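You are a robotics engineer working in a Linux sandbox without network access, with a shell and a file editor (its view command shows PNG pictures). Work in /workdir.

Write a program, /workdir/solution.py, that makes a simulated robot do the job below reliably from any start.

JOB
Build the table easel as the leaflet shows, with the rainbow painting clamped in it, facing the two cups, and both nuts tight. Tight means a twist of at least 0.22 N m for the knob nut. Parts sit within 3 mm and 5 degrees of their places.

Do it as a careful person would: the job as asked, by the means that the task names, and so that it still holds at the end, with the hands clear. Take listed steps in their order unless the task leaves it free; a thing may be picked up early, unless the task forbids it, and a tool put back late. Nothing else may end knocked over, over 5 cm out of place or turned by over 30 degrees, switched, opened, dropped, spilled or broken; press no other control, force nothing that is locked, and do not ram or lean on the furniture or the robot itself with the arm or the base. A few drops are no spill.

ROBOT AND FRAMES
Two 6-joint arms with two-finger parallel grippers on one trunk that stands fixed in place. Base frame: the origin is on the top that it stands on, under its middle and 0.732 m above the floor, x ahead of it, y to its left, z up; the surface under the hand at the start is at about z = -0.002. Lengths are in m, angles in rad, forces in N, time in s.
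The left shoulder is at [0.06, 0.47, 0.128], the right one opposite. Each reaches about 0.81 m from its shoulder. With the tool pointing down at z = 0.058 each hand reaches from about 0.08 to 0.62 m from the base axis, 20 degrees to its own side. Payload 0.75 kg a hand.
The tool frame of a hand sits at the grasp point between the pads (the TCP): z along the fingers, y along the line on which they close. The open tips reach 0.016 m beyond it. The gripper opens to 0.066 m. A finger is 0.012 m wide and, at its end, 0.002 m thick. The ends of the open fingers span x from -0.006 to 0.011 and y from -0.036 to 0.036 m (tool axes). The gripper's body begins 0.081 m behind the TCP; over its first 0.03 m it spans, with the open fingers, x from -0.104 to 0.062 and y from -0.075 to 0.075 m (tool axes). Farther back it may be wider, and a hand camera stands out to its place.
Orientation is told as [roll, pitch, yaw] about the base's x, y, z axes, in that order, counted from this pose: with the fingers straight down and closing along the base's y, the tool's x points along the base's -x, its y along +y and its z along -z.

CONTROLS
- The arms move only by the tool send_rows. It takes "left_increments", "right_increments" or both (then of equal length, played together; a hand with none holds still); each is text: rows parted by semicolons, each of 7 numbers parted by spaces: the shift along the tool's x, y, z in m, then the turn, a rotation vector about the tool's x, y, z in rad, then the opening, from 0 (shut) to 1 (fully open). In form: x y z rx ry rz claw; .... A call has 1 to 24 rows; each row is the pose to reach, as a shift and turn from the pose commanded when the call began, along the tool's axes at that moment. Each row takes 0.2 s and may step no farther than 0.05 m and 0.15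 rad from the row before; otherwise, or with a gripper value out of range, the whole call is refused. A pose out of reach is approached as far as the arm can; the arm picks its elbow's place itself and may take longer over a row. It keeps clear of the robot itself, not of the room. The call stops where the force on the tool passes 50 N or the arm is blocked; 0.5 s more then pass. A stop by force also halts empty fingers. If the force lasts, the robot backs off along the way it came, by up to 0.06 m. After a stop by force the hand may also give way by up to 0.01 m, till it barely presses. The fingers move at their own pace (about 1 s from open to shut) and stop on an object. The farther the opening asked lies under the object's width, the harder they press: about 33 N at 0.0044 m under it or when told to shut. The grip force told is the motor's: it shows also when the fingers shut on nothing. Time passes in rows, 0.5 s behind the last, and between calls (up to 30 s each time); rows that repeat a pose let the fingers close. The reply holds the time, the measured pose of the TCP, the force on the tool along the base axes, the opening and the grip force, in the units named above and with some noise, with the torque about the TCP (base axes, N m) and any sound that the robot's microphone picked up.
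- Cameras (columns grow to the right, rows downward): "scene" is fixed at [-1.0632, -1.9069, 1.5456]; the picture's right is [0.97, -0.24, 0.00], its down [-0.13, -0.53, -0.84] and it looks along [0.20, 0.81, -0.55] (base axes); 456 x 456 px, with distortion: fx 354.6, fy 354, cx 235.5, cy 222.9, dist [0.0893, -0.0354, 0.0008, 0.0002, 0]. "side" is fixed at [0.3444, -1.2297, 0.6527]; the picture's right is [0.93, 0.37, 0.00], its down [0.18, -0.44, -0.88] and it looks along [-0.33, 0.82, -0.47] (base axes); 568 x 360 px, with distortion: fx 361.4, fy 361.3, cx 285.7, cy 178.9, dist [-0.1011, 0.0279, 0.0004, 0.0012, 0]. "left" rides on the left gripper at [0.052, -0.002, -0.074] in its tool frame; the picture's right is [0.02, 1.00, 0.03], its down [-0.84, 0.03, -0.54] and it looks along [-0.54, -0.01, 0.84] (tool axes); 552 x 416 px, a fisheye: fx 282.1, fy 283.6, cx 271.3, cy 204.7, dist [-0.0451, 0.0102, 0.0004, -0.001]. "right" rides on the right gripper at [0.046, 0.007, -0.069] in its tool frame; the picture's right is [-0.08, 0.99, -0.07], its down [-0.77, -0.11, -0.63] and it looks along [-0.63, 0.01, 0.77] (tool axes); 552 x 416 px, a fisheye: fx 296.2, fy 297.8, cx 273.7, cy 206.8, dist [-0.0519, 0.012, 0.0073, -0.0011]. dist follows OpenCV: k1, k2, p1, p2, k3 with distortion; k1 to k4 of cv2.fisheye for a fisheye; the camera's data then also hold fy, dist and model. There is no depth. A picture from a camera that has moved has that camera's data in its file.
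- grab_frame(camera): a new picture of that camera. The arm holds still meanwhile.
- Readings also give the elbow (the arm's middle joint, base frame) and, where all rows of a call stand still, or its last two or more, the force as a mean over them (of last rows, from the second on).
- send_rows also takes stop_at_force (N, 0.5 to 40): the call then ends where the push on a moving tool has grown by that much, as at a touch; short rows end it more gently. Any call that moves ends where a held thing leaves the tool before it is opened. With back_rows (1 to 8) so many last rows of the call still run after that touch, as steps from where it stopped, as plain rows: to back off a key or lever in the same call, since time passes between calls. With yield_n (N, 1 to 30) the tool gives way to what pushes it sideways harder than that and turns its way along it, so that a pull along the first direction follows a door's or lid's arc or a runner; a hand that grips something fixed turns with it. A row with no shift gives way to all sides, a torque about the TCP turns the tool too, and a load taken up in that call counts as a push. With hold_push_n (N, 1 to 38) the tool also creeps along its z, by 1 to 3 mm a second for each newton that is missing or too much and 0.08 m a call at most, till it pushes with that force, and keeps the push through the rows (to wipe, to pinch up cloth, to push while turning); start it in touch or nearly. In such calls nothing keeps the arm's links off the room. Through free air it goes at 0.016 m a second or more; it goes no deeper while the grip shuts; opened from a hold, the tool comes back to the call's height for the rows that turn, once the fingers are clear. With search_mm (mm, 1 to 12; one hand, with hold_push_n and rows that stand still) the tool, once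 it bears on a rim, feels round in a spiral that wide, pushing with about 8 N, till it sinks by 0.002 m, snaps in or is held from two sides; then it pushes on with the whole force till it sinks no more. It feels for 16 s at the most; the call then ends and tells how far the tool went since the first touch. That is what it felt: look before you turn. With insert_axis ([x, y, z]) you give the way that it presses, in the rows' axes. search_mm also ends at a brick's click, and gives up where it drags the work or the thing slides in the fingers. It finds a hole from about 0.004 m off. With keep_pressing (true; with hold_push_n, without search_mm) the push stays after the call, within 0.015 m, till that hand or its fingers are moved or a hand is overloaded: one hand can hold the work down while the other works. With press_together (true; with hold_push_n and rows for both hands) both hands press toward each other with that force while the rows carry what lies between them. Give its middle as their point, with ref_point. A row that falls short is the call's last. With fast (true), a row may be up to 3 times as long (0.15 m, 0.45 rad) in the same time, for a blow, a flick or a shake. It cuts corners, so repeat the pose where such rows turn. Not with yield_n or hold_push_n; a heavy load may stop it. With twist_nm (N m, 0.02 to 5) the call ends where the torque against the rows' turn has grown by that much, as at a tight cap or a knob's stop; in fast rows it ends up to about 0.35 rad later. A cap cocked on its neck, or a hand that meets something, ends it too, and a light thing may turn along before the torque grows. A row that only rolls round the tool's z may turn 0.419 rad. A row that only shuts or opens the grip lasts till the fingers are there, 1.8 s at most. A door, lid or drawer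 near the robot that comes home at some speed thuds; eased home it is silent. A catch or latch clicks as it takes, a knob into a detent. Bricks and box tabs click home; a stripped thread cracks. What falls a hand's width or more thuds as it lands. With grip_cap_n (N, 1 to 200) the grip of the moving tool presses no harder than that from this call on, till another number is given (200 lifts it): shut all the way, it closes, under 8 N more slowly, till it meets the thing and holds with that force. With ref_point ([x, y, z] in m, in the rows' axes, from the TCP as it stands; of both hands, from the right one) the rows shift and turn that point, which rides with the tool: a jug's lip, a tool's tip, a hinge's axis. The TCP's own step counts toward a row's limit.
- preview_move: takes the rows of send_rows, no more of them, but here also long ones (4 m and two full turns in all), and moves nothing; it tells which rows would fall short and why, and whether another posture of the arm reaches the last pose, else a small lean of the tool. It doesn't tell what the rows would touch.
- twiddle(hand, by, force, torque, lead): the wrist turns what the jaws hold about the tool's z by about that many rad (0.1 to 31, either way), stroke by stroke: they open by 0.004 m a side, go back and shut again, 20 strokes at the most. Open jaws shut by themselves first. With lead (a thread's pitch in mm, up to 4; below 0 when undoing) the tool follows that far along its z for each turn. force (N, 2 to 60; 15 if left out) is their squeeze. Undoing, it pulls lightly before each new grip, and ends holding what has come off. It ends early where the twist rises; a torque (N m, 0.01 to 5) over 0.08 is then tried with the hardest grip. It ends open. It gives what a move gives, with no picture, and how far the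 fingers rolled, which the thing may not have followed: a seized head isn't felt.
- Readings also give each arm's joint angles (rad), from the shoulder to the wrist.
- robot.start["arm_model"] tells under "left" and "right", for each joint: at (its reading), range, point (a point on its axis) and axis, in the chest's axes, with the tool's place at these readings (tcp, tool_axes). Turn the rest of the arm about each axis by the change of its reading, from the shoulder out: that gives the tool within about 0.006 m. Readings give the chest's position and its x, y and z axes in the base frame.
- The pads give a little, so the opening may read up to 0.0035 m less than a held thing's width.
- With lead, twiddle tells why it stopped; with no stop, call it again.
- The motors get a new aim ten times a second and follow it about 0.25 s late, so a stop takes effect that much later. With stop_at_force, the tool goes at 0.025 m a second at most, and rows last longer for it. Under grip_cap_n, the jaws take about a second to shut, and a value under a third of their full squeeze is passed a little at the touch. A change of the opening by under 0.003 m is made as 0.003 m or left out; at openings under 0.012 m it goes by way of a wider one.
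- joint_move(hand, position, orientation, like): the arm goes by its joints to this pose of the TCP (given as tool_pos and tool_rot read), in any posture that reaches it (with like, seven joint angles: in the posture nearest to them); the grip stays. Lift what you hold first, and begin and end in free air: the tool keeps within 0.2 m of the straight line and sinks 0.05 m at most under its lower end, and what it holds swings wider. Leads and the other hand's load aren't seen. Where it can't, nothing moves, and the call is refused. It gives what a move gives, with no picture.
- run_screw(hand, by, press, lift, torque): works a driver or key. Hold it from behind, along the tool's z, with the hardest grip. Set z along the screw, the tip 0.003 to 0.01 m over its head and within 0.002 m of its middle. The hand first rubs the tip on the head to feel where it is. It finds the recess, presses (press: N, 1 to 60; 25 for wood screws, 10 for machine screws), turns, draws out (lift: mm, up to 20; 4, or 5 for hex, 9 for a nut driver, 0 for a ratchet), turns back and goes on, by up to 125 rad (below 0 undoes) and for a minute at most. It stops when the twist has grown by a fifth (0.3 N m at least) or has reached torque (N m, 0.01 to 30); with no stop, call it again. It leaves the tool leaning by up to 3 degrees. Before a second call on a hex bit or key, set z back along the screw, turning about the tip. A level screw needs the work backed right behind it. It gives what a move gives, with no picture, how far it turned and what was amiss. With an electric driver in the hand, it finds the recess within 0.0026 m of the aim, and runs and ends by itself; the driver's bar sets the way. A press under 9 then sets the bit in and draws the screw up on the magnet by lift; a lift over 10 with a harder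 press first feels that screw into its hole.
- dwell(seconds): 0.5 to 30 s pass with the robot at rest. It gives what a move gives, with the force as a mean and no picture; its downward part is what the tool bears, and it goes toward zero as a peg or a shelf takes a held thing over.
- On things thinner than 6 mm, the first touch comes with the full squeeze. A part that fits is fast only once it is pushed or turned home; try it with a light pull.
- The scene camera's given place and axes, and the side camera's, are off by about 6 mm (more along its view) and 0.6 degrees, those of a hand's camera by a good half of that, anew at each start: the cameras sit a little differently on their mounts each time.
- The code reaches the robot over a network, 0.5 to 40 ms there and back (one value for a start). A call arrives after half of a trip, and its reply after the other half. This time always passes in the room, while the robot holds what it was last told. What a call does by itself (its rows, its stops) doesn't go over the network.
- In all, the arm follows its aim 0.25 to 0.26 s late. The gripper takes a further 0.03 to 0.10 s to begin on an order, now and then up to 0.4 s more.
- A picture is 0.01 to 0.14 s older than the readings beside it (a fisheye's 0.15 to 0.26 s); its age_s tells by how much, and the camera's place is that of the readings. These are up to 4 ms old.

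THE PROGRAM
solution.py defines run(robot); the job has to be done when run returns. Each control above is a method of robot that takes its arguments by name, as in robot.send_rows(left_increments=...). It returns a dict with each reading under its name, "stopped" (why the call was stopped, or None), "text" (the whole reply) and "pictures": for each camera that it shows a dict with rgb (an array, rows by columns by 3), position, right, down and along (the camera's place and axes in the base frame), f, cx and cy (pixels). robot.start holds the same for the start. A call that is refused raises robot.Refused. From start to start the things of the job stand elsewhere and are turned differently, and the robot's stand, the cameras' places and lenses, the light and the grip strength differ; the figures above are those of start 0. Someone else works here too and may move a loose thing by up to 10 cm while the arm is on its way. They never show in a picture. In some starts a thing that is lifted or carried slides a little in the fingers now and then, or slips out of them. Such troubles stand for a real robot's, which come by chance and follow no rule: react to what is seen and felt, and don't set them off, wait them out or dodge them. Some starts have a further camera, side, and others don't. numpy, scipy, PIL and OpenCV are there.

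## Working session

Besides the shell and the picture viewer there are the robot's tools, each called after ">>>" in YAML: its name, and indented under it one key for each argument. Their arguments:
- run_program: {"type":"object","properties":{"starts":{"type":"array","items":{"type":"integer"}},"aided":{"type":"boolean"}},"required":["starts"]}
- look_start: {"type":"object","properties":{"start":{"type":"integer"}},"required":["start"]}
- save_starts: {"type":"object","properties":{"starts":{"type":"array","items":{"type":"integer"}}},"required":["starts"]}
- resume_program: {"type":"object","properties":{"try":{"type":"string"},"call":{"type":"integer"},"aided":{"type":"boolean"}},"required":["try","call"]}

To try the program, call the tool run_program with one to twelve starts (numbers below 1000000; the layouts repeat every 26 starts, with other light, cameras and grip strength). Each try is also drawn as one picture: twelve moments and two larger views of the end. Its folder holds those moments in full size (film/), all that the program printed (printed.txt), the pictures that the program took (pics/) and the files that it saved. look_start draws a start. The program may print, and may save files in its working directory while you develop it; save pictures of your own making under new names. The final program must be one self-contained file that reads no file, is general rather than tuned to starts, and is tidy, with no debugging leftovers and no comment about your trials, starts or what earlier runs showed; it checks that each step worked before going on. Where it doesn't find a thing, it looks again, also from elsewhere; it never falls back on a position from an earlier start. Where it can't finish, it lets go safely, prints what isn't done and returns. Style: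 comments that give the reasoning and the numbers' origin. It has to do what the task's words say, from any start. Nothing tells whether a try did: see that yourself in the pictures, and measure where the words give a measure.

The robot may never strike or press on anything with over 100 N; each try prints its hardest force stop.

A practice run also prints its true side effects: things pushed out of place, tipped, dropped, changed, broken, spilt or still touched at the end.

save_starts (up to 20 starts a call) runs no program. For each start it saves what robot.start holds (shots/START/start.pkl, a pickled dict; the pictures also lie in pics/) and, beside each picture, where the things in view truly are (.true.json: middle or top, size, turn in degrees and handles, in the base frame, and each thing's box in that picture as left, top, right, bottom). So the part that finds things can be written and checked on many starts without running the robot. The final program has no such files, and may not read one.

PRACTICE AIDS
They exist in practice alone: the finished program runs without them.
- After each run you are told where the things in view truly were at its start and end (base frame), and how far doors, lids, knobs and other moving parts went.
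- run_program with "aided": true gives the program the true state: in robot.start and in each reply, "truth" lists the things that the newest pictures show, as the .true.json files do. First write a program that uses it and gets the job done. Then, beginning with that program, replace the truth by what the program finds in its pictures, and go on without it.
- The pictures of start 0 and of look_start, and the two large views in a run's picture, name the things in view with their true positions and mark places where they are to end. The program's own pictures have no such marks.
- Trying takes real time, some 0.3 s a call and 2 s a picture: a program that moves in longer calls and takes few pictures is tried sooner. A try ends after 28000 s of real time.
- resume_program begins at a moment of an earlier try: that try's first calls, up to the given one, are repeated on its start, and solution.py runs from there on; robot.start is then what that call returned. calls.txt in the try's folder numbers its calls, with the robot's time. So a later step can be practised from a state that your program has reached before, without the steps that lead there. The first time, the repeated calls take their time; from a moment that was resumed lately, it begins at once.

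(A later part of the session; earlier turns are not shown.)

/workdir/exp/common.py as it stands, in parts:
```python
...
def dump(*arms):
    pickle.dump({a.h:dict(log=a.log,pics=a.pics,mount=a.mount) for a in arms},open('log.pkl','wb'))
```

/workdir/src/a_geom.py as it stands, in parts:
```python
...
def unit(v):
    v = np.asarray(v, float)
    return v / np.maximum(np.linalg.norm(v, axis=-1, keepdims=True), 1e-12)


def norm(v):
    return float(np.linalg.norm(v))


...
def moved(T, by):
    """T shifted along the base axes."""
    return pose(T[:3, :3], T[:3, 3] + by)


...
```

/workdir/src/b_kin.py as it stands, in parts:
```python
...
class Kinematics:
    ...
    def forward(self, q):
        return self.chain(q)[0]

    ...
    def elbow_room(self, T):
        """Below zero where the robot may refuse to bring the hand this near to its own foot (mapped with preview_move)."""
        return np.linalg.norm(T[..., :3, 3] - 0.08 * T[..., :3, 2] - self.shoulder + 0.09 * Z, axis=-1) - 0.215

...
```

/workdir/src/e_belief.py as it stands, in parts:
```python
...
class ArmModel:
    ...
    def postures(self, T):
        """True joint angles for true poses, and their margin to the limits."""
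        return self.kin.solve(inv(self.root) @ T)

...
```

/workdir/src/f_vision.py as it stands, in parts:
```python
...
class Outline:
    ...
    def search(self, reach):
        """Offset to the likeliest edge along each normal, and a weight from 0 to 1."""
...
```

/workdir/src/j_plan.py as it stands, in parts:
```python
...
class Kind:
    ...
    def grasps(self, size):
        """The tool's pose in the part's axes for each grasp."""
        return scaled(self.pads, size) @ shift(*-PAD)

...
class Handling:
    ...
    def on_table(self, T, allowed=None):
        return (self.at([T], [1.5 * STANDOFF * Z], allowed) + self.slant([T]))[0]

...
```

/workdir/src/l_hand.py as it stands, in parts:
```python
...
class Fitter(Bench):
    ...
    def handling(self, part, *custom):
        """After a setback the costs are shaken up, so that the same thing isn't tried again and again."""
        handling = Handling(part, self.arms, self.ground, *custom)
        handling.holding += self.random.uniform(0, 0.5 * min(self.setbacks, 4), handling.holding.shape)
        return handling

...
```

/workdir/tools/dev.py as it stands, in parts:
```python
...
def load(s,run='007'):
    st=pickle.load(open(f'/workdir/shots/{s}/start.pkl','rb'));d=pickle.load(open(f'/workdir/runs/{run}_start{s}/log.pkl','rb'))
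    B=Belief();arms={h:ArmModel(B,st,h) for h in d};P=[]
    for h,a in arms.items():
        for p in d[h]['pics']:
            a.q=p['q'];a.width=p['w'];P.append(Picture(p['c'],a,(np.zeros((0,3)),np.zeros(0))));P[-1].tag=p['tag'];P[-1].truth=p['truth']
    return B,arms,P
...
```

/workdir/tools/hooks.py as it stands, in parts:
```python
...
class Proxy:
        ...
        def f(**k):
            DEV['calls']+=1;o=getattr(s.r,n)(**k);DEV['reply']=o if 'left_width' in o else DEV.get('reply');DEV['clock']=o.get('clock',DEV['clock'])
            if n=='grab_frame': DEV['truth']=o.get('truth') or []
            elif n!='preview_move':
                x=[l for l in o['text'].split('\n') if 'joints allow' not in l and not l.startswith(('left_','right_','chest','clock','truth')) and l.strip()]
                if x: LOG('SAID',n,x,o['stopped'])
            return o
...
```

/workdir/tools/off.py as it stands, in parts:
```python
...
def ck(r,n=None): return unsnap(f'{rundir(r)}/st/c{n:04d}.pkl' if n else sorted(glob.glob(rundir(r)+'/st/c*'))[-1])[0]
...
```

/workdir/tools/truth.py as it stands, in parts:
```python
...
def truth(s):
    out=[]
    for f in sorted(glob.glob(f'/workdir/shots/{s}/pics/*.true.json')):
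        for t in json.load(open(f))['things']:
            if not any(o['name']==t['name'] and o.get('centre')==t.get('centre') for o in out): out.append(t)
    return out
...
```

```bash
cd /workdir && cat src/a_geom.py src/c_solids.py; cat tools/lg tools/mo.py tools/ed.py tools/build.py; ls runs | tail -12; df -h /workdir | tail -1; ps aux | grep -c free
```

```text
import copy
import itertools
import math
from functools import lru_cache, partial

import cv2
import numpy as np
from scipy import ndimage
from scipy.sparse.csgraph import dijkstra
from scipy.spatial import ConvexHull
from scipy.spatial.distance import cdist
from scipy.spatial.transform import Rotation

# ----------------------------------------------------------------------------
# Poses (4 x 4 matrices)
# ----------------------------------------------------------------------------

X, Y, Z = np.eye(3)
MM = 1e-3
DEG = math.pi / 180


def unit(v):
    v = np.asarray(v, float)
    return v / np.maximum(np.linalg.norm(v, axis=-1, keepdims=True), 1e-12)


def norm(v):
    return float(np.linalg.norm(v))


def rot(vector):
    return cv2.Rodrigues(np.asarray(vector, float))[0]


def rots(vectors):
    return Rotation.from_rotvec(vectors).as_matrix()


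def rotvec(R):
    return Rotation.from_matrix(R[:3, :3]).as_rotvec()


def pose(R=None, p=None):
    T = np.eye(4)
    if R is not None:
        T[:3, :3] = R
    if p is not None:
        T[:3, 3] = p
    return T


def shift(x=0.0, y=0.0, z=0.0):
    return pose(p=(x, y, z))


def turn(vector):
    return pose(rot(vector))


def inv(T):
    return pose(T[:3, :3].T, -T[:3, :3].T @ T[:3, 3])


def apply(T, points):
    return np.asarray(points, float) @ T[:3, :3].T + T[:3, 3]


def moved(T, by):
    """T shifted along the base axes."""
    return pose(T[:3, :3], T[:3, 3] + by)


def gap(A, B):
    """Shift and turn (base axes) that lead from A to B."""
    return np.r_[B[:3, 3] - A[:3, 3], rotvec(B[:3, :3] @ A[:3, :3].T)]


def nudged(T, step):
    """T after a shift and a turn about its own origin, both in base axes."""
    return pose(rot(step[3:]) @ T[:3, :3], T[:3, 3] + step[:3])


def between(A, B, t):
    return nudged(A, gap(A, B) * t)


def wrap(angle):
    return (angle + math.pi) % (2 * math.pi) - math.pi


def heading(v):
    return math.atan2(v[1], v[0])


def frame(z, x):
    """Rotation with this z axis, and its x axis as near to x as can be."""
    z = unit(z)
    y = unit(np.cross(z, x))
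    return np.column_stack([np.cross(y, z), y, z])


def twists(T):
    """6 x 6: small shifts and turns along T's own axes, as twists about the origin."""
    R = T[:3, :3]
    return np.block([[R, np.cross(T[:3, 3], R.T).T], [0 * R, R]])


def spread(mm, degrees, at=np.eye(4)):
    """Covariance of a pose that is this unsure along and about the axes of a frame."""
    J = twists(at) * np.r_[np.ones(3) * mm * MM, np.ones(3) * degrees * DEG]
    return J @ J.T


def seek(cost, guesses, scatter, random):
    """Random search for the least cost: keep the best guesses, scatter ever more closely about them."""
    for share in np.geomspace(1, 0.1, 8):
        best = guesses[np.argsort(cost(guesses))[:60]]
        guesses = np.vstack([best, np.repeat(best, 25, 0) + share * random.normal(0, scatter, (25 * len(best), len(scatter)))])
    return guesses[cost(guesses).argmin()]


TOOL_DOWN = np.diag([-1.0, 1.0, -1.0])   # the pose that roll, pitch and yaw count from


def from_rpy(rpy):
    return Rotation.from_euler("xyz", rpy).as_matrix() @ TOOL_DOWN


def to_rpy(T):
    R = T[:3, :3] @ TOOL_DOWN
    yaw = math.atan2(R[1, 0], R[0, 0])
    R = rot(-yaw * Z) @ R
    return [math.atan2(-R[1, 2], R[1, 1]), math.atan2(-R[2, 0], R[0, 0]), yaw]


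# ----------------------------------------------------------------------------
# Shapes: convex solids less convex holes
# ----------------------------------------------------------------------------

NOTHING, WOOD, BROWN, RED, BLACK, STEEL, YELLOW, BLUE, PALE, MIRROR = range(10)


class Solid:
    """The convex hull of corners given in mm."""

    def __init__(self, corners, stuff=NOTHING):
        self.corners = np.array(corners, float) * MM
        self.planes = np.unique(ConvexHull(self.corners).equations.round(7) + 0.0, axis=0)
        self.low, self.high = self.corners.min(0), self.corners.max(0)
        self.stuff = stuff

    def distance(self, points):
        """Below zero inside; outside, a lower bound of the true distance."""
        beyond = np.linalg.norm(points - np.clip(points, self.low, self.high), axis=-1)
        planar = (points @ self.planes[:, :3].T + self.planes[:, 3]).max(-1)
        return np.where(beyond > 0, np.maximum(beyond, planar), planar)

    def edges(self):
        """Both ends and both face normals of each edge."""
        on = abs(self.corners @ self.planes[:, :3].T + self.planes[:, 3]) < 1e-6
        for i, j in zip(*np.nonzero(np.triu(on.T.astype(int) @ on == 2, 1))):
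            yield *self.corners[on[:, i] & on[:, j]], self.planes[[i, j], :3]


def box(x, y, z, stuff=NOTHING):
    """Each side is a range, or a half width about zero."""
    return Solid(list(itertools.product(*[(-s, s) if np.isscalar(s) else s for s in (x, y, z)])), stuff)


def rod(centre, rings, stuff=NOTHING, axis=2, sides=20):
    """A turned shape: rings of (place along the axis, radius) about centre."""
    a = np.arange(sides) * 2 * math.pi / sides
    grow = 2 / (1 + math.cos(math.pi / sides))      # the polygon straddles the circle
    points = np.vstack([np.c_[grow * r * np.cos(a), grow * r * np.sin(a), 0 * a + h] for h, r in rings])
    return Solid(np.roll(points, axis + 1, 1) + centre, stuff)


class Shape:
    def __init__(self, solids, holes=(), step=2 * MM):
        self.solids, self.holes = list(solids), list(holes)
        self.corners = np.vstack([s.corners for s in solids])
        self.low, self.high = self.corners.min(0), self.corners.max(0)
        self.middle, self.radius = (self.low + self.high) / 2, norm(self.high - self.low) / 2
        self.stuffs = np.array([s.stuff for s in solids])
        self._sample_edges(step)
        rim = np.vstack([self.corners, self.points])
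        self.sparse = rim[np.unique((rim // (10 * MM)), axis=0, return_index=True)[1]]

    def distance(self, points):
        """Distance to the solids, holes ignored."""
        return np.min([s.distance(points) for s in self.solids], 0)

    def holds(self, points):
        inside = self.distance(points) < 0
        for hole in self.holes:
            inside &= hole.distance(points) > 0
        return inside

    def _sample_edges(self, step):
        """Points on the convex edges: where just one of the four quarters round an edge is filled."""
        points, along, faces = [], [], []
        for solid in self.solids + self.holes:
            for a, b, normals in solid.edges():
                n = max(1, round(norm(b - a) / step))
                points.append(a + np.outer((np.arange(n) + 0.5) / n, b - a))
                along.append(np.tile(unit(b - a), (n, 1)))
                faces.append(np.tile(normals, (n, 1, 1)))
        points, along, faces = np.vstack(points), np.vstack(along), np.vstack(faces)
        signs = np.array([[1, 1], [1, -1], [-1, 1], [-1, -1]])
        ways = np.linalg.pinv(faces)
        filled = np.array([self.holds(points + 0.05 * MM * unit(ways @ s)) for s in signs])
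        keep = filled.sum(0) == 1
        self.points, self.along = points[keep], along[keep]
        self.faces = (-faces * signs[filled.argmax(0)][:, :, None])[keep]

    def cast(self, origin, rays):
        """First hit of each ray: distance, stuff, face normal, and whether it is a hole's wall."""
        def span(solid):
            speed = rays @ solid.planes[:, :3].T
            at = -(solid.planes[:, :3] @ origin + solid.planes[:, 3]) / np.where(speed == 0, 1e-12, speed)
            enter, leave = np.where(speed < 0, at, -np.inf), np.where(speed < 0, np.inf, at)
            return enter.max(1), leave.min(1), solid.planes[enter.argmax(1), :3], -solid.planes[leave.argmin(1), :3]

        n = len(rays)
        depth, stuff, normal, sunk = np.full(n, np.inf), np.zeros(n, int), np.zeros((n, 3)), np.zeros(n, bool)
        holes = [span(hole) for hole in self.holes]
        for solid in self.solids:
            enter, leave, face, _ = span(solid)
            wall = np.zeros(n, bool)
            for first, last, _, inner in holes:
                through = (first - 1e-5 < enter) & (enter < last) & (first < last)
                enter, face[through] = np.where(through, last, enter), inner[through]
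                wall |= through
            hit = (enter < leave - 1e-5) & (enter > 0) & (enter < depth)
            depth[hit], stuff[hit], normal[hit], sunk[hit] = enter[hit], solid.stuff, face[hit], wall[hit]
        return depth, stuff, normal, sunk


class Body:
    """A shape at a pose and size."""

    def __init__(self, shape, T, size=1.0):
        self.shape, self.T, self.size = shape, T, size

    def world(self, points):
        return apply(self.T, np.asarray(points) * self.size)

    def local(self, points):
        return (points - self.T[:3, 3]) @ self.T[:3, :3] / self.size

    @property
    def middle(self):
        return self.world(self.shape.middle)

    def distance(self, points):
        return self.shape.distance(self.local(points)) * self.size


def cast(bodies, origin, rays):
    """Shape.cast over several bodies; also tells which body was hit (-1: none)."""
    n = len(rays)
    depth, stuff, normal = np.full(n, np.inf), np.zeros(n, int), np.zeros((n, 3))
    sunk, which = np.zeros(n, bool), np.full(n, -1)
    for i, body in enumerate(bodies):
        start, ways = body.local(origin), rays @ body.T[:3, :3] + 1e-12
        a, b = (body.shape.low - start) / ways, (body.shape.high - start) / ways
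        near = np.flatnonzero(np.maximum(np.minimum(a, b).max(1), 0) <= np.maximum(a, b).min(1))
        if len(near):
            d, s, f, w = body.shape.cast(start, ways[near])
            first = d * body.size < depth[near]
            k = near[first]
            depth[k], stuff[k], sunk[k], which[k] = d[first] * body.size, s[first], w[first], i
            normal[k] = f[first] @ body.T[:3, :3].T
    return depth, stuff, normal, sunk, which
#!/bin/bash
# lg RUN from_call [to_call] [level]
d=$(ls -d /workdir/runs/$1* | tail -1)
awk -F'|' -v a=${2:-0} -v b=${3:-99999} -v l=${4:-1} '{n=$2+0} ($1+0<=l && n>=a && n<=b && $1 ~ /^[0-9]$/) {print substr($0,3,230)}' $d/log.txt
"""mo.py RUN:pic[:part[:radius]] ... : overlays from several runs, cropped about a part if one is named"""
from off import *
def crop(run,n,name=None,r=80,size=450):
    p,job,tr=pic(run,int(n));p.locate();r=int(r)
    if not name: return overlay(p,job.belief,1.1,mask=False)
    part=max([q for q in job.parts if q.name.startswith(name)],key=lambda q:prominence(p,q.body)+.01/norm(q.body.middle-p.eye))
    f=size/(2*r);p.sight();p.rgb=255*(p.rgb/255)**.75;im=cv2.resize(p.rgb.astype(np.uint8),None,fx=f,fy=f,interpolation=cv2.INTER_CUBIC)
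    for t in job.belief.things:
        if t.known:
            for u in Outline(p,t.body,job.belief.bodies(but=[t])).pixels: cv2.circle(im,tuple(int(round((a*f+(f-1)/2)*16)) for a in u),14,(0,255,0),-1,cv2.LINE_AA,4)
    return cv2.getRectSubPix(im,(size,size),tuple(map(float,p.project(part.body.middle)*f)))
if __name__=='__main__':
    a=[x.split(':') for x in sys.argv[1:]];sheet([crop(*x) for x in a],min(4 if len(a[0])>2 else 3,len(a)),labels=[x[0][-2:]+':'+x[1] for x in a])
def sub(path,a,b):
    import glob
    path=glob.glob('/workdir/src/'+path+'*')[0] if '/' not in path else path
    s=open(path).read();assert s.count(a)==1,(path,a,s.count(a));open(path,'w').write(s.replace(a,b))
#!/usr/bin/env python3
"""build.py final | dev [extra.py ...]"""
import sys,glob,re,py_compile
s=''.join(open(f).read() for f in sorted(glob.glob('/workdir/src/*.py')))
if sys.argv[1]=='final':
    s=''.join(l for l in s.splitlines(True) if not re.match(r'\s*(LOG|MARK)\(',l))
    assert 'LOG(' not in s
else:
    s+=''.join('\n\n'+open(f).read() for f in sys.argv[2:])
open('/workdir/solution.py','w').write(s);py_compile.compile('/workdir/solution.py',doraise=True);print(len(s.splitlines()),'lines')
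031_start20
032_start20
033_start20
034_start20
035_start9
037_start9
038_start0
038_start1
038_start2
038_start3
038_start4
038_start5
/dev/vda        252G  4.9G   77G   6% /
3
```

```bash
cd /workdir && for s in 0 1 2 3 4 5; do echo == $s; grep -E "TROUBLE|MARK" runs/038_start$s/log.txt | awk '{$1=$1};1' | cut -c1-110 | sed -E 's/ real [0-9]+ cpu [0-9]+ clock [0-9.]+ rss [0-9]+//' | tr '\n' ';' | sed 's/1|//g; s/MARK //g'; echo; done
```

```text
== 0
 0 find the parts; 63 bring the base within reach; 116 fit the uprights; 116 upright; 175 upright; 231 fit the foot rail; 231 foot rail; 310 fit the pegs; 310 peg; 415 TROUBLE the fingers didn't close on the peg; 417 fit the pegs; 417 peg; 494 peg; 501 TROUBLE there is no way to move the peg; 501 fit the pegs; 501 peg; 507 TROUBLE there is no way to move the peg; 507 fit the pegs; 507 peg; 513 TROUBLE there is no way to move the peg; 513 fit the pegs; 513 peg; 519 TROUBLE there is no way to move the peg; 519 fit the pegs; 519 peg; 525 TROUBLE there is no way to move the peg; 525 fit the pegs; 525 peg; 531 TROUBLE there is no way to move the peg; 531 fit the pegs; 531 peg; 537 TROUBLE there is no way to move the peg; 537 end;
== 1
 0 find the parts; 60 bring the base within reach; 83 fit the uprights; 83 upright; 136 upright; 176 fit the foot rail; 176 foot rail; 243 fit the pegs; 243 peg; 283 TROUBLE there is no way to move the peg; 283 fit the pegs; 283 peg; 323 TROUBLE there is no way to move the peg; 323 fit the pegs; 323 peg; 363 TROUBLE there is no way to move the peg; 363 fit the pegs; 363 peg; 403 TROUBLE there is no way to move the peg; 403 fit the pegs; 403 peg; 443 TROUBLE there is no way to move the peg; 443 fit the pegs; 443 peg; 483 TROUBLE there is no way to move the peg; 483 fit the pegs; 483 peg; 523 TROUBLE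 there is no way to move the peg; 523 fit the pegs; 523 peg; 563 TROUBLE there is no way to move the peg; 563 end;
== 2
 0 find the parts; 62 bring the base within reach; 132 fit the uprights; 132 upright; 225 upright; 285 fit the foot rail; 285 foot rail; 430 fit the pegs; 430 peg; 490 peg; 543 fit the ledge; 543 ledge; 653 fit the painting; 653 painting; 819 TROUBLE the painting doesn't go in; 833 fit the painting; 833 painting; 976 TROUBLE the painting doesn't go in; 990 fit the painting; 990 painting;1177 TROUBLE the painting doesn't go in;1192 fit the painting;1192 painting;1308 fit the clamp bar;1308 clamp bar;1387 fit the head rail;1387 head rail;1471 fit the nuts;1471 nut;1533 nut;1592 nut;1651 TROUBLE the left arm can't reach that far;1651 fit the nuts;1651 nut;1704 nut;1756 TROUBLE the right arm can't reach that far;1756 fit the nuts;1756 nut;1810 fit the cups;1810 cup;1863 cup;1890 TROUBLE no hand finds a place to look from;1905 fit the cups;1905 cup;1948 check the finished easel;2029 clear the hands;2030 end;
== 3
 0 find the parts; 61 bring the base within reach; 80 fit the uprights; 80 upright; 141 upright; 264 fit the foot rail; 264 foot rail; 343 fit the pegs; 343 peg; 437 peg; 492 fit the ledge; 492 ledge; 638 fit the painting; 638 painting; 695 fit the clamp bar; 695 clamp bar; 793 fit the head rail; 793 head rail; 849 fit the nuts; 849 nut; 901 nut; 996 nut;1084 nut;1142 nut;1226 nut;1249 TROUBLE the left arm was stopped: stopped in row 7 (left hand): the force on the tool passed its limit ;1251 fit the nuts;1251 nut;1298 fit the cups;1298 cup;1451 cup;1536 check the finished easel;1616 clear the hands;1617 end;
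== 4
 0 find the parts; 58 bring the base within reach; 99 fit the uprights; 99 upright; 146 upright; 213 fit the foot rail; 213 foot rail; 286 fit the pegs; 286 peg; 334 TROUBLE the fingers didn't close on the peg; 336 fit the pegs; 336 peg; 383 TROUBLE the fingers didn't close on the peg; 385 fit the pegs; 385 peg; 467 peg; 524 TROUBLE a peg is nowhere to be seen; 524 fit the pegs; 524 peg; 562 TROUBLE there is no way to move the peg; 562 fit the pegs; 562 peg; 563 TROUBLE the left arm was stopped: out of reach; 563 fit the pegs; 563 peg; 586 TROUBLE there is no way to move the peg; 586 fit the pegs; 586 peg; 608 TROUBLE there is no way to move the peg; 608 fit the pegs; 608 peg; 630 TROUBLE there is no way to move the peg; 630 end;
== 5
 0 find the parts; 61 bring the base within reach; 79 fit the uprights; 79 upright; 124 upright; 175 fit the foot rail; 175 foot rail; 298 fit the pegs; 298 peg; 400 peg; 503 fit the ledge; 503 ledge; 512 TROUBLE the ledge is no longer where it was; 512 fit the ledge; 516 ledge; 525 TROUBLE the ledge is no longer where it was; 525 fit the ledge; 529 ledge; 606 fit the painting; 606 painting; 666 fit the clamp bar; 666 clamp bar; 741 fit the head rail; 741 head rail; 793 fit the nuts; 793 nut; 845 nut; 912 nut; 996 nut;1083 nut;1171 nut;1251 fit the cups;1251 cup;1282 TROUBLE no hand finds a place to look from;1286 TROUBLE the right arm was stopped: out of reach;1300 fit the cups;1300 cup;1352 TROUBLE no hand finds a place to look from;1364 fit the cups;1364 cup;1387 TROUBLE no hand finds a place to look from;1404 fit the cups;1404 cup;1429 TROUBLE no hand finds a place to look from;1442 fit the cups;1442 cup;1473 TROUBLE no hand finds a place to look from;1487 fit the cups;1487 cup;1509 TROUBLE no hand finds a place to look from;1521 fit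 the cups;1521 cup;1574 cup;1599 TROUBLE no hand finds a place to look from;1599 end;
```

```bash
cd /workdir && grep MARK runs/038_start3/log.txt | awk '{print $NF}' | tr '\n' ' '; echo; cat tools/truth.py; cat > tmp/p1.py <<'E'
from truth import truth
import numpy as np
for s in range(26):
    t=truth(s)
    L=t if isinstance(t,list) else list(t.values())
    o=[]
    for x in L:
        if 'peg' in x['name']:
            c=np.array(x['centre']);o.append('%s (%.0f,%.0f) yaw %.0f d %.0f'%(x['name'][:6],c[0]*1e3,c[1]*1e3,x['yaw'],min(np.hypot(c[0]-.06,abs(c[1])-.47),9)*1e3))
    print(s,' | '.join(o))
E
tools/py tmp/p1.py
```

```text
99 511 596 596 596 596 596 644 644 723 745 745 745 745 745 745 745 745 745 745 745 745 745 745 745 745 745 745 745 745 745 745 745 
import json,glob
def truth(s):
    out=[]
    for f in sorted(glob.glob(f'/workdir/shots/{s}/pics/*.true.json')):
        for t in json.load(open(f))['things']:
            if not any(o['name']==t['name'] and o.get('centre')==t.get('centre') for o in out): out.append(t)
    return out
if __name__=='__main__':
    import numpy as np,cv2,pickle
    ims=[]
    for s in range(26):
        im=np.full((330,560,3),255,np.uint8)
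        P=lambda x,y:(int(280-y*450),int(310-x*450))
        for t in truth(s):
            c=t['centre'];sz=t['size'];a=np.radians(t['yaw'])
            col={'easel base':(0,120,200),'clamp bar':(0,0,255),'ledge':(0,160,0),'foot rail':(80,80,80),'head rail':(255,0,0),'rainbow painting':(255,0,255)}.get(t['name'],(0,0,0))
            if t['name'] in('steel cup','knob nut'):
                cv2.circle(im,P(*c[:2]),int(sz[0]*225),col,1 if 'cup' in t['name'] else -1);continue
            pts=[P(c[0]+np.cos(a)*i*sz[0]/2-np.sin(a)*j*sz[1]/2,c[1]+np.sin(a)*i*sz[0]/2+np.cos(a)*j*sz[1]/2) for i,j in((1,1),(1,-1),(-1,-1),(-1,1))]
            cv2.polylines(im,[np.array(pts)],True,col,1,cv2.LINE_AA)
            if t['name']=='easel base': cv2.line(im,P(*c[:2]),P(c[0]+.1*np.cos(a),c[1]+.1*np.sin(a)),col)
        for y in(.47,-.47): cv2.circle(im,P(.06,y),20,(200,200,0),1)
        cv2.putText(im,str(s),(5,20),0,.7,(0,0,0),2); cv2.rectangle(im,(0,0),(559,329),(0,0,0))
        ims.append(im)
    ims+=[ims[0]*0]*2
    cv2.imwrite('/workdir/tmp/lay1.png',np.vstack([np.hstack(ims[i:i+3]) for i in range(0,15,3)]))
    cv2.imwrite('/workdir/tmp/lay2.png',np.vstack([np.hstack(ims[i:i+3]) for i in range(15,27,3)]))
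0 ledge  (181,415) yaw -175 d 133 | ledge  (213,343) yaw -169 d 199 | peg bo (216,328) yaw -79 d 211
1 ledge  (220,613) yaw 176 d 215 | ledge  (212,513) yaw 179 d 158 | peg bo (214,525) yaw -94 d 164
2 ledge  (582,-314) yaw 61 d 545 | ledge  (648,-350) yaw 61 d 600 | peg bo (654,-353) yaw -29 d 605
3 ledge  (463,-375) yaw 166 d 414 | ledge  (387,-357) yaw 166 d 346 | peg bo (386,-357) yaw 166 d 345
4 ledge  (151,370) yaw -39 d 135 | ledge  (98,305) yaw 140 d 169
5 ledge  (199,462) yaw -169 d 139 | ledge  (226,377) yaw -168 d 190
6 ledge  (253,494) yaw -177 d 194 | ledge  (258,412) yaw 4 d 206
7 ledge  (238,432) yaw -175 d 182 | ledge  (214,346) yaw 6 d 198 | peg bo (215,345) yaw -94 d 199
8 ledge  (264,-222) yaw -16 d 321 | ledge  (292,-113) yaw 172 d 426 | peg bo (287,-137) yaw 74 d 403
9 ledge  (197,-338) yaw -135 d 190 | ledge  (153,-273) yaw -31 d 218
10 ledge  (150,223) yaw 175 d 263 | ledge  (144,145) yaw -4 d 336 | peg bo (145,144) yaw -94 d 337
11 ledge  (217,254) yaw -18 d 267 | ledge  (193,179) yaw 162 d 320
12 
13 ledge  (355,-299) yaw 51 d 341 | ledge  (399,-335) yaw 33 d 365
14 ledge  (238,298) yaw 1 d 248 | ledge  (240,208) yaw -179 d 318 | peg bo (239,208) yaw -89 d 317
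15 ledge  (171,324) yaw 170 d 183 | ledge  (156,238) yaw -10 d 251
16 ledge  (147,282) yaw -176 d 207 | ledge  (153,195) yaw 4 d 290 | peg bo (154,194) yaw -86 d 292
17 ledge  (255,436) yaw -177 d 198 | ledge  (260,352) yaw 3 d 232 | peg bo (260,351) yaw -87 d 233
18 ledge  (249,513) yaw 180 d 194 | ledge  (248,432) yaw 0 d 192
19 ledge  (357,-285) yaw -162 d 350 | ledge  (333,-210) yaw 17 d 377 | peg bo (333,-209) yaw 108 d 378
20 ledge  (228,428) yaw 169 d 173 | ledge  (213,348) yaw -11 d 196
21 ledge  (153,356) yaw -175 d 147 | ledge  (161,275) yaw 6 d 220
22 ledge  (232,400) yaw -175 d 186 | ledge  (237,295) yaw 174 d 249 | peg bo (241,310) yaw -85 d 242
23 ledge  (123,321) yaw -175 d 162 | ledge  (131,242) yaw -175 d 239
24 ledge  (213,252) yaw -176 d 266 | ledge  (219,173) yaw 4 d 337 | peg bo (219,173) yaw -86 d 337
25 ledge  (121,301) yaw -176 d 180 | ledge  (128,218) yaw 4 d 261
```

```bash
cd /workdir && tools/lq 038_start0 310 502 1
```

```text
 310 look_at foot rail 0.86 [-0.08 0.18 0.06] TRUE [-0.3 -0.4 -0.2] tilt 0
 313 lost peg 0.56
 336 fetch peg direct inf by table 4.85 here 0.22 finish 0.25
 336 take left peg [ 4.2 0. -13. ] [-1. 0. -0.] [-0. 0. 1.]
 346 gone [-0.1 0.3 -0.7 -0.87 -2.11 -0.4 ] width 14.0
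 359 fetch peg direct inf by table 4.57 here 0.34 finish 0.25
 359 take left peg [ 4.2 0. -13. ] [-1. 0. -0.] [-0. 0. 1.]
 369 gone [-1.88 -0.21 -0.98 -1.83 4.76 0.04] width 14.0
 382 fetch peg direct inf by table 4.50 here 0.36 finish 0.25
 382 take left peg [ 4.2 0. -13. ] [-1. 0. -0.] [-0. 0. 1.]
 391 gone [-0.73 -0.04 -1.88 1.97 -0.33 -2.23] width 14.0
 404 fetch peg direct 1.72 by table 4.56 here 0.35 finish 0.25
 404 take right peg [ 5.33 1.43 -13. ] [-0.93 -0.25 0.26] [-0.25 -0.07 -0.97]
 413 missing peg 0.33 True [0. 0.]
 415 gone [ 1.38 -3.99 25.81 7.46 3.12 -1.47] width 28.1
 415 TROUBLE the fingers didn't close on the peg
 421 fetch peg direct inf by table 4.92 here 0.63 finish 0.25
 421 take left peg [ 4.2 0. -13. ] [-1. 0. -0.] [-0. 0. 1.]
 432 gone [ 0.18 0.37 -1.29 -1.27 -1.64 1.11] width 14.0
 445 fetch peg direct 0.80 by table 4.86 here 0.43 finish 0.25
 445 take right peg [ 5.51 0. -13. ] [-0.97 0. 0.26] [0.26 0. 0.97]
 459 gone [-1.19 1.88 -1.94 1.62 -0.96 3.88] width 14.0
 486 entered 13.4 of 11.6
 487 short [-0.99 1.08 2.07]
 494 look_at peg 0.89 [0.27 0.54 0.61] TRUE [ 0.4 -0.1 -0.3] tilt 87
 501 fetch peg direct inf by table inf here inf finish 0.24
 501 TROUBLE there is no way to move the peg
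```

```bash
cd /workdir && ls runs/038_start0; grep -n "preview" runs/038_start0/calls.txt | tail -3 | cut -c1-400; cat > tmp/p2.py <<'E'
from off import *
for run,c in (('038_start0',501),('038_start1',283),('038_start4',562)):
    job=ck(run,c)
    for part in job.parts:
        if part.name=='peg' and not part.seat and part.known:
            h=job.handling(part);here=h.on_table(part.T)+h.holding
            print(run,part.T[:3,3]*1e3,part.T[:3,2])
            for a,g in np.argwhere(np.isfinite(here)):
                T=part.T@h.grasps[g];arm=job.arms[a];q,m=arm.postures(T)
                print('  ',a,g,'z',T[:3,2],'x',T[:3,0],'room %.0f'%(arm.kin.elbow_room(T)*1e3),'m %.2f'%m,'cost %.2f'%here[a,g])
E
tools/py tmp/p2.py | head -70; grep -rn "preview" exp/*.py | cut -c1-150 | head
```

```text
calls.txt
film
film.png
log.txt
pics
printed.txt
solution.py
st
535:535 890.0 s preview_move
536:536 890.0 s preview_move
537:537 890.0 s preview_move
038_start0 [181.02 415.84  15.72] [-0.07  1.   -0.  ]
   0 61 z [-0.47  0.47 -0.75] x [0.19 0.88 0.43] room -9 m 0.60 cost 1.74
   0 70 z [-0.4  -0.53 -0.75] x [ 0.31 -0.85  0.43] room -48 m 0.50 cost 3.86
   0 85 z [-0.71 -0.05 -0.71] x [-0.07  1.   -0.  ] room -11 m 0.60 cost 2.54
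   0 98 z [-0.71 -0.05 -0.71] x [ 0.07 -1.    0.  ] room -14 m 0.60 cost 2.72
038_start1 [207.4  515.24  16.43] [0.02 1.   0.01]
   0 4 z [-0.02 -0.7  -0.71] x [ 0.02  0.71 -0.7 ] room -33 m 0.27 cost 2.53
   0 5 z [-0.01 -0.5  -0.87] x [ 0.02  0.87 -0.5 ] room -38 m 0.47 cost 2.49
   0 6 z [-0.01 -0.25 -0.97] x [ 0.02  0.97 -0.25] room -44 m 0.40 cost 3.43
   0 17 z [-0.02 -0.7  -0.71] x [-0.02 -0.71  0.7 ] room -32 m 0.55 cost 2.31
   0 18 z [-0.01 -0.5  -0.87] x [-0.02 -0.87  0.5 ] room -36 m 0.47 cost 2.23
   0 19 z [-0.01 -0.25 -0.97] x [-0.02 -0.97  0.25] room -42 m 0.40 cost 2.62
   0 30 z [-0.2  -0.7  -0.69] x [-0.17  0.71 -0.68] room -18 m 0.57 cost 1.55
   0 31 z [-0.24 -0.49 -0.84] x [-0.11  0.87 -0.48] room -20 m 0.53 cost 1.71
   0 32 z [-0.26 -0.25 -0.93] x [-0.04  0.97 -0.24] room -24 m 0.48 cost 1.83
   0 33 z [-0.26  0.01 -0.97] x [0.02 1.   0.01] room -29 m 0.44 cost 1.70
   0 34 z [-0.24  0.27 -0.93] x [0.09 0.96 0.26] room -33 m 0.45 cost 2.43
   0 35 z [-0.21  0.51 -0.83] x [0.15 0.86 0.49] room -38 m 0.49 cost 2.46
   0 36 z [-0.17  0.71 -0.68] x [0.2  0.7  0.69] room -44 m 0.51 cost 3.08
   0 43 z [-0.2  -0.7  -0.69] x [ 0.17 -0.71  0.68] room -18 m 0.58 cost 1.55
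   0 44 z [-0.24 -0.49 -0.84] x [ 0.11 -0.87  0.48] room -20 m 0.52 cost 1.49
   0 45 z [-0.26 -0.25 -0.93] x [ 0.04 -0.97  0.24] room -23 m 0.47 cost 1.54
   0 46 z [-0.26  0.01 -0.97] x [-0.02 -1.   -0.01] room -27 m 0.44 cost 2.10
   0 47 z [-0.24  0.27 -0.93] x [-0.09 -0.96 -0.26] room -31 m 0.45 cost 1.85
   0 48 z [-0.21  0.51 -0.83] x [-0.15 -0.86 -0.49] room -36 m 0.49 cost 2.41
   0 49 z [-0.17  0.71 -0.68] x [-0.2  -0.7  -0.69] room -42 m 0.51 cost 2.97
   0 50 z [-0.11  0.87 -0.48] x [-0.24 -0.49 -0.84] room -47 m 0.44 cost 3.21
   0 56 z [-0.37 -0.7  -0.62] x [-0.34  0.72 -0.61] room -5 m 0.64 cost 1.10
   0 57 z [-0.44 -0.49 -0.75] x [-0.23  0.87 -0.43] room -5 m 0.60 cost 0.80
   0 58 z [-0.49 -0.24 -0.84] x [-0.11  0.97 -0.22] room -7 m 0.56 cost 1.23
   0 59 z [-0.5   0.02 -0.87] x [0.02 1.   0.01] room -11 m 0.54 cost 1.20
   0 60 z [-0.48  0.27 -0.84] x [0.15 0.96 0.23] room -15 m 0.54 cost 1.23
   0 61 z [-0.42  0.51 -0.75] x [0.27 0.86 0.44] room -22 m 0.56 cost 1.64
   0 62 z [-0.34  0.72 -0.61] x [0.37 0.7  0.62] room -30 m 0.58 cost 2.31
   0 69 z [-0.37 -0.7  -0.62] x [ 0.34 -0.72  0.61] room -6 m 0.63 cost 1.51
   0 70 z [-0.44 -0.49 -0.75] x [ 0.23 -0.87  0.43] room -5 m 0.59 cost 1.09
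   0 71 z [-0.49 -0.24 -0.84] x [ 0.11 -0.97  0.22] room -6 m 0.56 cost 1.11
   0 72 z [-0.5   0.02 -0.87] x [-0.02 -1.   -0.01] room -10 m 0.54 cost 1.19
   0 73 z [-0.48  0.27 -0.84] x [-0.15 -0.96 -0.23] room -13 m 0.54 cost 1.40
   0 74 z [-0.42  0.51 -0.75] x [-0.27 -0.86 -0.44] room -19 m 0.56 cost 1.63
   0 75 z [-0.34  0.72 -0.61] x [-0.37 -0.7  -0.62] room -27 m 0.59 cost 2.39
   0 76 z [-0.23  0.87 -0.43] x [-0.44 -0.49 -0.75] room -36 m 0.62 cost 3.28
   0 85 z [-0.71  0.02 -0.71] x [0.02 1.   0.01] room 4 m 0.63 cost 0.94
   0 98 z [-0.71  0.02 -0.71] x [-0.02 -1.   -0.01] room 5 m 0.63 cost 1.04
   0 615 z [ 0.17 -0.71 -0.69] x [-0.2  -0.71  0.68] room -45 m 0.50 cost 3.04
038_start4 [148.92 359.7   16.12] [0.66 0.75 0.  ]
   0 55 z [-0.76 -0.49 -0.43] x [ 0.    0.66 -0.75] room -43 m 0.59 cost 3.16
   0 56 z [-0.73 -0.3  -0.61] x [ 0.2   0.77 -0.61] room -33 m 0.58 cost 4.51
   0 57 z [-0.65 -0.09 -0.75] x [ 0.38  0.82 -0.43] room -25 m 0.55 cost 3.85
   0 58 z [-0.53  0.12 -0.84] x [ 0.54  0.81 -0.22] room -19 m 0.53 cost 3.56
   0 60 z [-0.19  0.51 -0.84] x [0.73 0.64 0.23] room -11 m 0.55 cost 2.25
   0 61 z [ 0.    0.66 -0.75] x [0.76 0.49 0.43] room -10 m 0.59 cost 2.08
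   0 70 z [-0.65 -0.09 -0.75] x [-0.38 -0.82  0.43] room -28 m 0.55 cost 2.26
   0 71 z [-0.53  0.12 -0.84] x [-0.54 -0.81  0.22] room -21 m 0.53 cost 2.39
   0 73 z [-0.19  0.51 -0.84] x [-0.73 -0.64 -0.23] room -12 m 0.55 cost 1.71
   0 74 z [ 0.    0.66 -0.75] x [-0.76 -0.49 -0.43] room -10 m 0.59 cost 2.72
   0 75 z [ 0.2   0.77 -0.61] x [-0.73 -0.3  -0.61] room -10 m 0.64 cost 2.74
   0 82 z [-0.84 -0.2  -0.5 ] x [ 0.09  0.86 -0.5 ] room -21 m 0.64 cost 3.15
   0 83 z [-0.79  0.03 -0.61] x [ 0.3   0.89 -0.35] room -11 m 0.62 cost 2.63
   0 84 z [-0.68  0.25 -0.68] x [ 0.5   0.85 -0.18] room -5 m 0.62 cost 1.62
   0 85 z [-0.53  0.46 -0.71] x [0.66 0.75 0.  ] room -1 m 0.62 cost 2.11
   0 86 z [-0.34  0.64 -0.68] x [0.77 0.61 0.18] room 3 m 0.64 cost 1.40
   0 96 z [-0.79  0.03 -0.61] x [-0.3  -0.89  0.35] room -14 m 0.62 cost 1.56
   0 97 z [-0.68  0.25 -0.68] x [-0.5  -0.85  0.18] room -7 m 0.62 cost 2.82
   0 98 z [-0.53  0.46 -0.71] x [-0.66 -0.75 -0.  ] room -2 m 0.62 cost 2.18
   0 99 z [-0.34  0.64 -0.68] x [-0.77 -0.61 -0.18] room 2 m 0.64 cost 1.75
exp/j2.py:20:            try: o=robot.preview_move(**{arm.side+'_increments':'; '.join(' '.join('%.6f'%v for v in row) for row in rows)})
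```

```bash
cd /workdir && cat exp/j2.py; ls runs | tr '\n' ' '; ls runs/017* runs/018* | head -30
```

```text
def run(robot):
    import re
    job=begin(robot);out=[]
    for arm in job.arms: job.park(arm)
    R=np.random.default_rng(1)
    def trial(arm,tag,target,n):
        k=0
        while k<n:
            # a clear pose and a pose in or near the body, same orientation
            z=unit(R.normal(size=3)+[0,0,-0.9])
            if z[2]>0.1: continue
            B=pose(frame(z,R.normal(size=3)),target());d=unit(R.normal(size=3)+[1,0,.7]);A=moved(B,0.16*d)
            Ts=np.array([between(A,B,t) for t in np.linspace(0,1,22)])
            q,m=arm.kin.solve(Ts)
            if m.min()<0.03 or abs(np.diff(q,axis=0)).max()>.3 or abs(q[0]-arm.q)[[3,5]].max()>2.5: continue
            c,r=arm.balls(q,OPEN)
            if (c[...,2]-r).min()<0: continue
            Ts=[arm.kin.forward(arm.q+(q[0]-arm.q)*t) for t in(.33,.66)]+list(Ts)
            rows=[np.r_[T[:3,3],rotvec(T),1] for T in inv(arm.aim)@np.array(Ts)]
            try: o=robot.preview_move(**{arm.side+'_increments':'; '.join(' '.join('%.6f'%v for v in row) for row in rows)})
            except robot.Refused as e: LOG(e);continue
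            k+=1;out.append((tag,arm.side,q,arm.other.q,o['text']))
    for arm in job.arms:
        trial(arm,'own',lambda: arm.kin.shoulder*[1,1,0]+rot(R.uniform(-1.8,1.8)*Z)@[R.uniform(.08,.3),0,R.uniform(.01,.2)],150)
        trial(arm,'mast',lambda: np.array([R.uniform(0,.2),R.uniform(-.15,.15),R.uniform(.01,.3)]),60)
    a,b=job.arms
    job.go(b,b.above(60,0.35,0.25,20))
    trial(a,'other',lambda: b.T[:3,3]+R.normal(size=3)*.05+[0,.08,0],100)
    pickle.dump(out,open('prev.pkl','wb'));mark('end');print(out[0][-1][:600])
003_start4 004_start4 006_start4 007_start0 007_start1 007_start10 007_start11 007_start2 007_start3 007_start4 007_start5 007_start6 007_start7 007_start8 007_start9 008_start4 009_start4 010_start4 011_start4 012_start4 013_start4 014_start4 015_start5 015_start7 016_start9 017_start9 018_start4 018_start9 019_start4 019_start9 020_start9 021_start9 022_start9 023_start9 024_start9 025_start9 026_start9 027_start9 028_start9 029_start9 030_start10 030_start20 030_start8 031_start20 032_start20 033_start20 034_start20 035_start9 037_start9 038_start0 038_start1 038_start2 038_start3 038_start4 038_start5 runs/017_start9:
calls.txt
film
film.png
log.txt
pics
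prev.pkl
printed.txt
solution.py
st

runs/018_start4:
calls.txt
film
film.png
log.txt
pics
printed.txt
solution.py
st

runs/018_start9:
calls.txt
film
film.png
log.txt
pics
printed.txt
solution.py
st
```

```bash
cd /workdir && tools/lg 038_start0 310 346 1 | grep PIC | tr '\n' ';'; tools/lg 038_start0 494 501 1 | grep PIC | tr '\n' ';'; echo;  tools/lq 038_start1 243 283 1;  tools/lg 038_start1 243 283 1 | grep PIC | tr '\n' ';'; echo; tools/lq 038_start4 286 563 1;  tools/lg 038_start4 286 563 1 | grep PIC | tr '\n' ';'
```

```text
 310 PIC 61 left; 313 PIC 62 left; 315 PIC 63 left; 340 PIC 64 left; 341 PIC 65 left; 494 PIC 93 right; 497 PIC 94 left;
 243 look_at foot rail 0.9 [-0.28 0.78 0.63] TRUE [-0.5 -0.2 0.8] tilt 0
 283 fetch peg direct inf by table inf here 0.69 finish 0.24
 283 TROUBLE there is no way to move the peg
 243 PIC 52 left; 246 PIC 53 left;
 286 look_at foot rail 0.75 [0.03 0.57 0.41] TRUE [-0.6 0. 0. ] tilt 0
 325 fetch peg direct 1.07 by table 5.06 here 0.36 finish 0.24
 325 take left peg [ 3.64 -2.1 -13. ] [-0.87 0.5 -0. ] [-0. 0. 1.]
 334 gone [ 1.18 -1.86 3.52 -2.66 -0.14 -7.98] width 26.6
 334 TROUBLE the fingers didn't close on the peg
 375 fetch peg direct 1.33 by table 5.52 here 0.45 finish 0.24
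 375 take left peg [ 3.9 -3.9 -13. ] [-0.68 0.68 0.26] [ 0.18 -0.18 0.97]
 383 gone [ 0.42 -1.72 4.49 -1.92 13.82 -0.31] width 25.9
 383 TROUBLE the fingers didn't close on the peg
 388 lost peg 0.25
 423 fetch peg direct 1.12 by table 5.11 here 0.32 finish 0.24
 423 take left peg [ 4.78 -2.76 -13. ] [-0.84 0.48 0.26] [ 0.22 -0.13 0.97]
 434 gone [-1.92 -0.52 0.37 -3.16 4.24 -2.18] width 14.8
 458 entered 11.7 of 12.0
 459 short [-0.59 1.88 2.08]
 467 look_at peg 0.6 [-0.31 0.62 3.07] TRUE [-0.5 -1. 1. ] tilt 87
 524 TROUBLE a peg is nowhere to be seen
 527 missing nut 0.1 True [0. 0.]
 562 fetch peg direct inf by table inf here 1.55 finish 0.24
 562 TROUBLE there is no way to move the peg
 563 SAID send_rows ["left hand out of reach, approached as far as the arm can: row 1 (row 1: the arm would meet the robot's body; short by 0.00 m and 0.0 rad)"
 563 TROUBLE the left arm was stopped: out of reach
 286 PIC 60 left; 288 PIC 61 left; 329 PIC 62 left; 330 PIC 63 left; 339 PIC 64 left; 378 PIC 65 left; 379 PIC 66 left; 388 PIC 67 left; 390 PIC 68 left; 426 PIC 69 left; 427 PIC 70 left; 436 PIC 71 left; 438 PIC 72 left; 444 PIC 73 right; 451 PIC 74 right; 467 PIC 75 left; 471 PIC 76 right; 474 PIC 77 left; 477 PIC 78 right; 480 PIC 79 left; 483 PIC 80 right; 486 PIC 81 left; 489 PIC 82 right; 492 PIC 83 left; 495 PIC 84 right; 498 PIC 85 left; 501 PIC 86 right; 505 PIC 87 left; 509 PIC 88 right; 512 PIC 89 left; 515 PIC 90 right; 518 PIC 91 left; 521 PIC 92 right; 524 PIC 93 left; 527 PIC 94 right; 530 PIC 95 left; 533 PIC 96 right; 536 PIC 97 left; 539 PIC 98 right; 542 PIC 99 left; 544 PIC 100 left;
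```

```bash
cd /workdir && tools/py tools/mo.py 038_start0:62:peg:70 038_start0:65:peg:130 038_start0:94:peg:70 038_start1:53:peg:70 038_start4:61:peg:110 038_start4:63:peg:130 038_start4:67:peg:110 038_start4:100:peg:90
```

```text
(no output)
```

View /workdir/tmp/a.png

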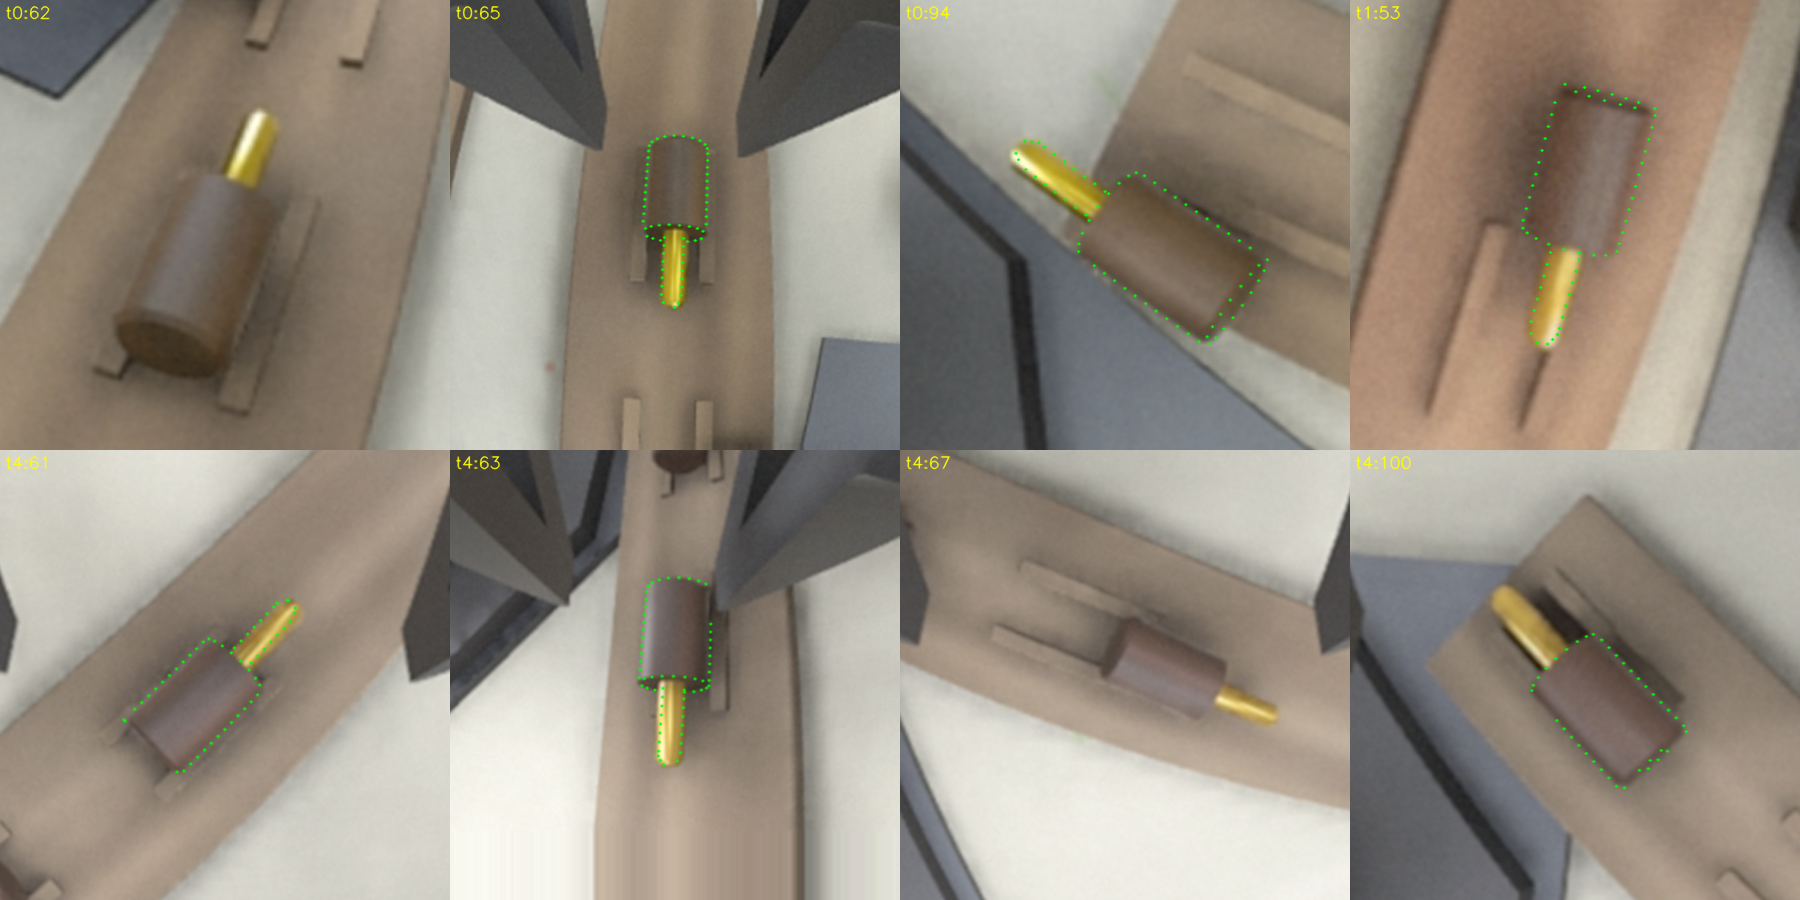

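```bash
cd /workdir && cat > tmp/p3.py <<'E'
from off import *
import re
job=ck('038_start0',501)
D=pickle.load(open('/workdir/runs/017_start9/prev.pkl','rb'))
rows=[]
for tag,side,q,oq,text in D:
    if tag!='own': continue
    arm=job.arms[side=='right']
    bad={int(a):b for a,b in re.findall(r'row (\d+): ([^;]*)',text)}
    rows.append((arm,q,bad,text))
print(rows[0][3][:500]);print([r[3][:400] for r in rows if r[2]][:2])
E
tools/py tmp/p3.py
```

```text
every row is in reach
['left hand would fall short: row 3, 4, 5, 6, 7, 8, 9, 10, 11, 12, 13, 14, 15, 16, 17, 18, 19, 20, 21, 22, 23, 24 (row 3: joint 6 at its end (1 is at the shoulder); short by 0.03 m and 1.03 rad; another posture of the arm reaches the last pose)', "left hand would fall short: row 21, 22, 23, 24 (row 21: the arm would meet the robot's body; short by 0.003 m and 0.0 rad; no clear posture reaches the last pose from here; it does with the tool turned by [0.401, 0.332, 0.035] rad about the base axes)"]
```

```bash
cd /workdir && cat > tmp/p3.py <<'E'
from off import *
import re
from scipy.optimize import least_squares
job=ck('038_start0',501)
D=pickle.load(open('/workdir/runs/017_start9/prev.pkl','rb'))
B=[];F=[]
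for tag,side,q,oq,text in D:
    if tag!='own': continue
    arm=job.arms[side=='right']
    m=re.search(r"\(row (\d+): the arm would meet the robot's body; short by ([\d.]+) m and ([\d.]+)",text)
    T=arm.kin.forward(q);T[:,:3,3]-=arm.kin.shoulder*[1,1,0]
    if m:
        k=int(m[1])-3
        if k>=1 and float(m[3])<.05:
            d=unit(T[0,:3,3]-T[-1,:3,3]);B.append(moved(T[k],d*min(float(m[2]),.008)));F+=list(T[:k])
    elif 'every' in text: F+=list(T)
B=np.array(B);F=np.array(F);print(len(B),len(F))
pickle.dump((B,F),open('/workdir/tmp/BF.pkl','wb'))
def seg(P,z0,z1): return np.hypot(np.hypot(P[...,0],P[...,1]),P[...,2]-np.clip(P[...,2],z0,z1))
def m1(x,T): return seg(T[:,:3,3]+T[:,:3,:3]@x[:3],x[3],x[3])-x[4]
def m2(x,T):
    P=T[:,None,:3,3]+np.einsum('nij,kj->nki',T[:,:3,:3],np.linspace(x[:3],x[3:6],15));return seg(P,x[6],x[7]).min(1)-x[8]
def m3(x,T):
    P=T[:,:3,3]+T[:,:3,:3]@x[:3];return np.linalg.norm(P-np.clip(P,[-1,-x[4],-1],x[3:6]),axis=1)-x[6]
for f,x in((m1,[0,0,-.08,.04,.19]),(m2,[0,0,-.03,0,0,-.15,0,.1,.19]),(m2,[0,-.05,-.08,0,.05,-.08,0,.1,.15]),(m3,[0,0,-.08,.05,.05,.06,.12])):
    r=least_squares(lambda x:np.r_[f(x,B),np.minimum(f(x,F),0)]*1e3,x,loss='soft_l1');print(f.__name__,r.x*1e3,np.percentile(f(r.x,B)*1e3,[0,10,25,50,75,90,100]),f(r.x,F).min()*1e3)
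E
tools/py tmp/p3.py
```

```text
49 5407
m1 [-14.34  -3.41 -71.87  38.63 182.85] [-10.9   -8.2    0.02   8.61  15.75  23.13 203.72] -21.470897890967233
m2 [ -7.52  -2.69 -60.52 -40.19  -5.2  -91.87  69.23  31.93 179.64] [-11.19  -6.14  -0.09   6.85  13.66  22.72 196.45] -25.439630826421535
m2 [-11.25 -14.29 -95.08 -12.45   0.95 -64.42 241.93  45.12 175.14] [-11.83  -6.32  -0.45   5.64  14.15  24.23 200.87] -20.092230174865584
m3 [-15.56  -4.32 -75.66   8.06  -2.39  39.8  180.15] [-11.08  -8.25   0.06   7.51  14.29  23.85 212.32] -18.728817683645982
```

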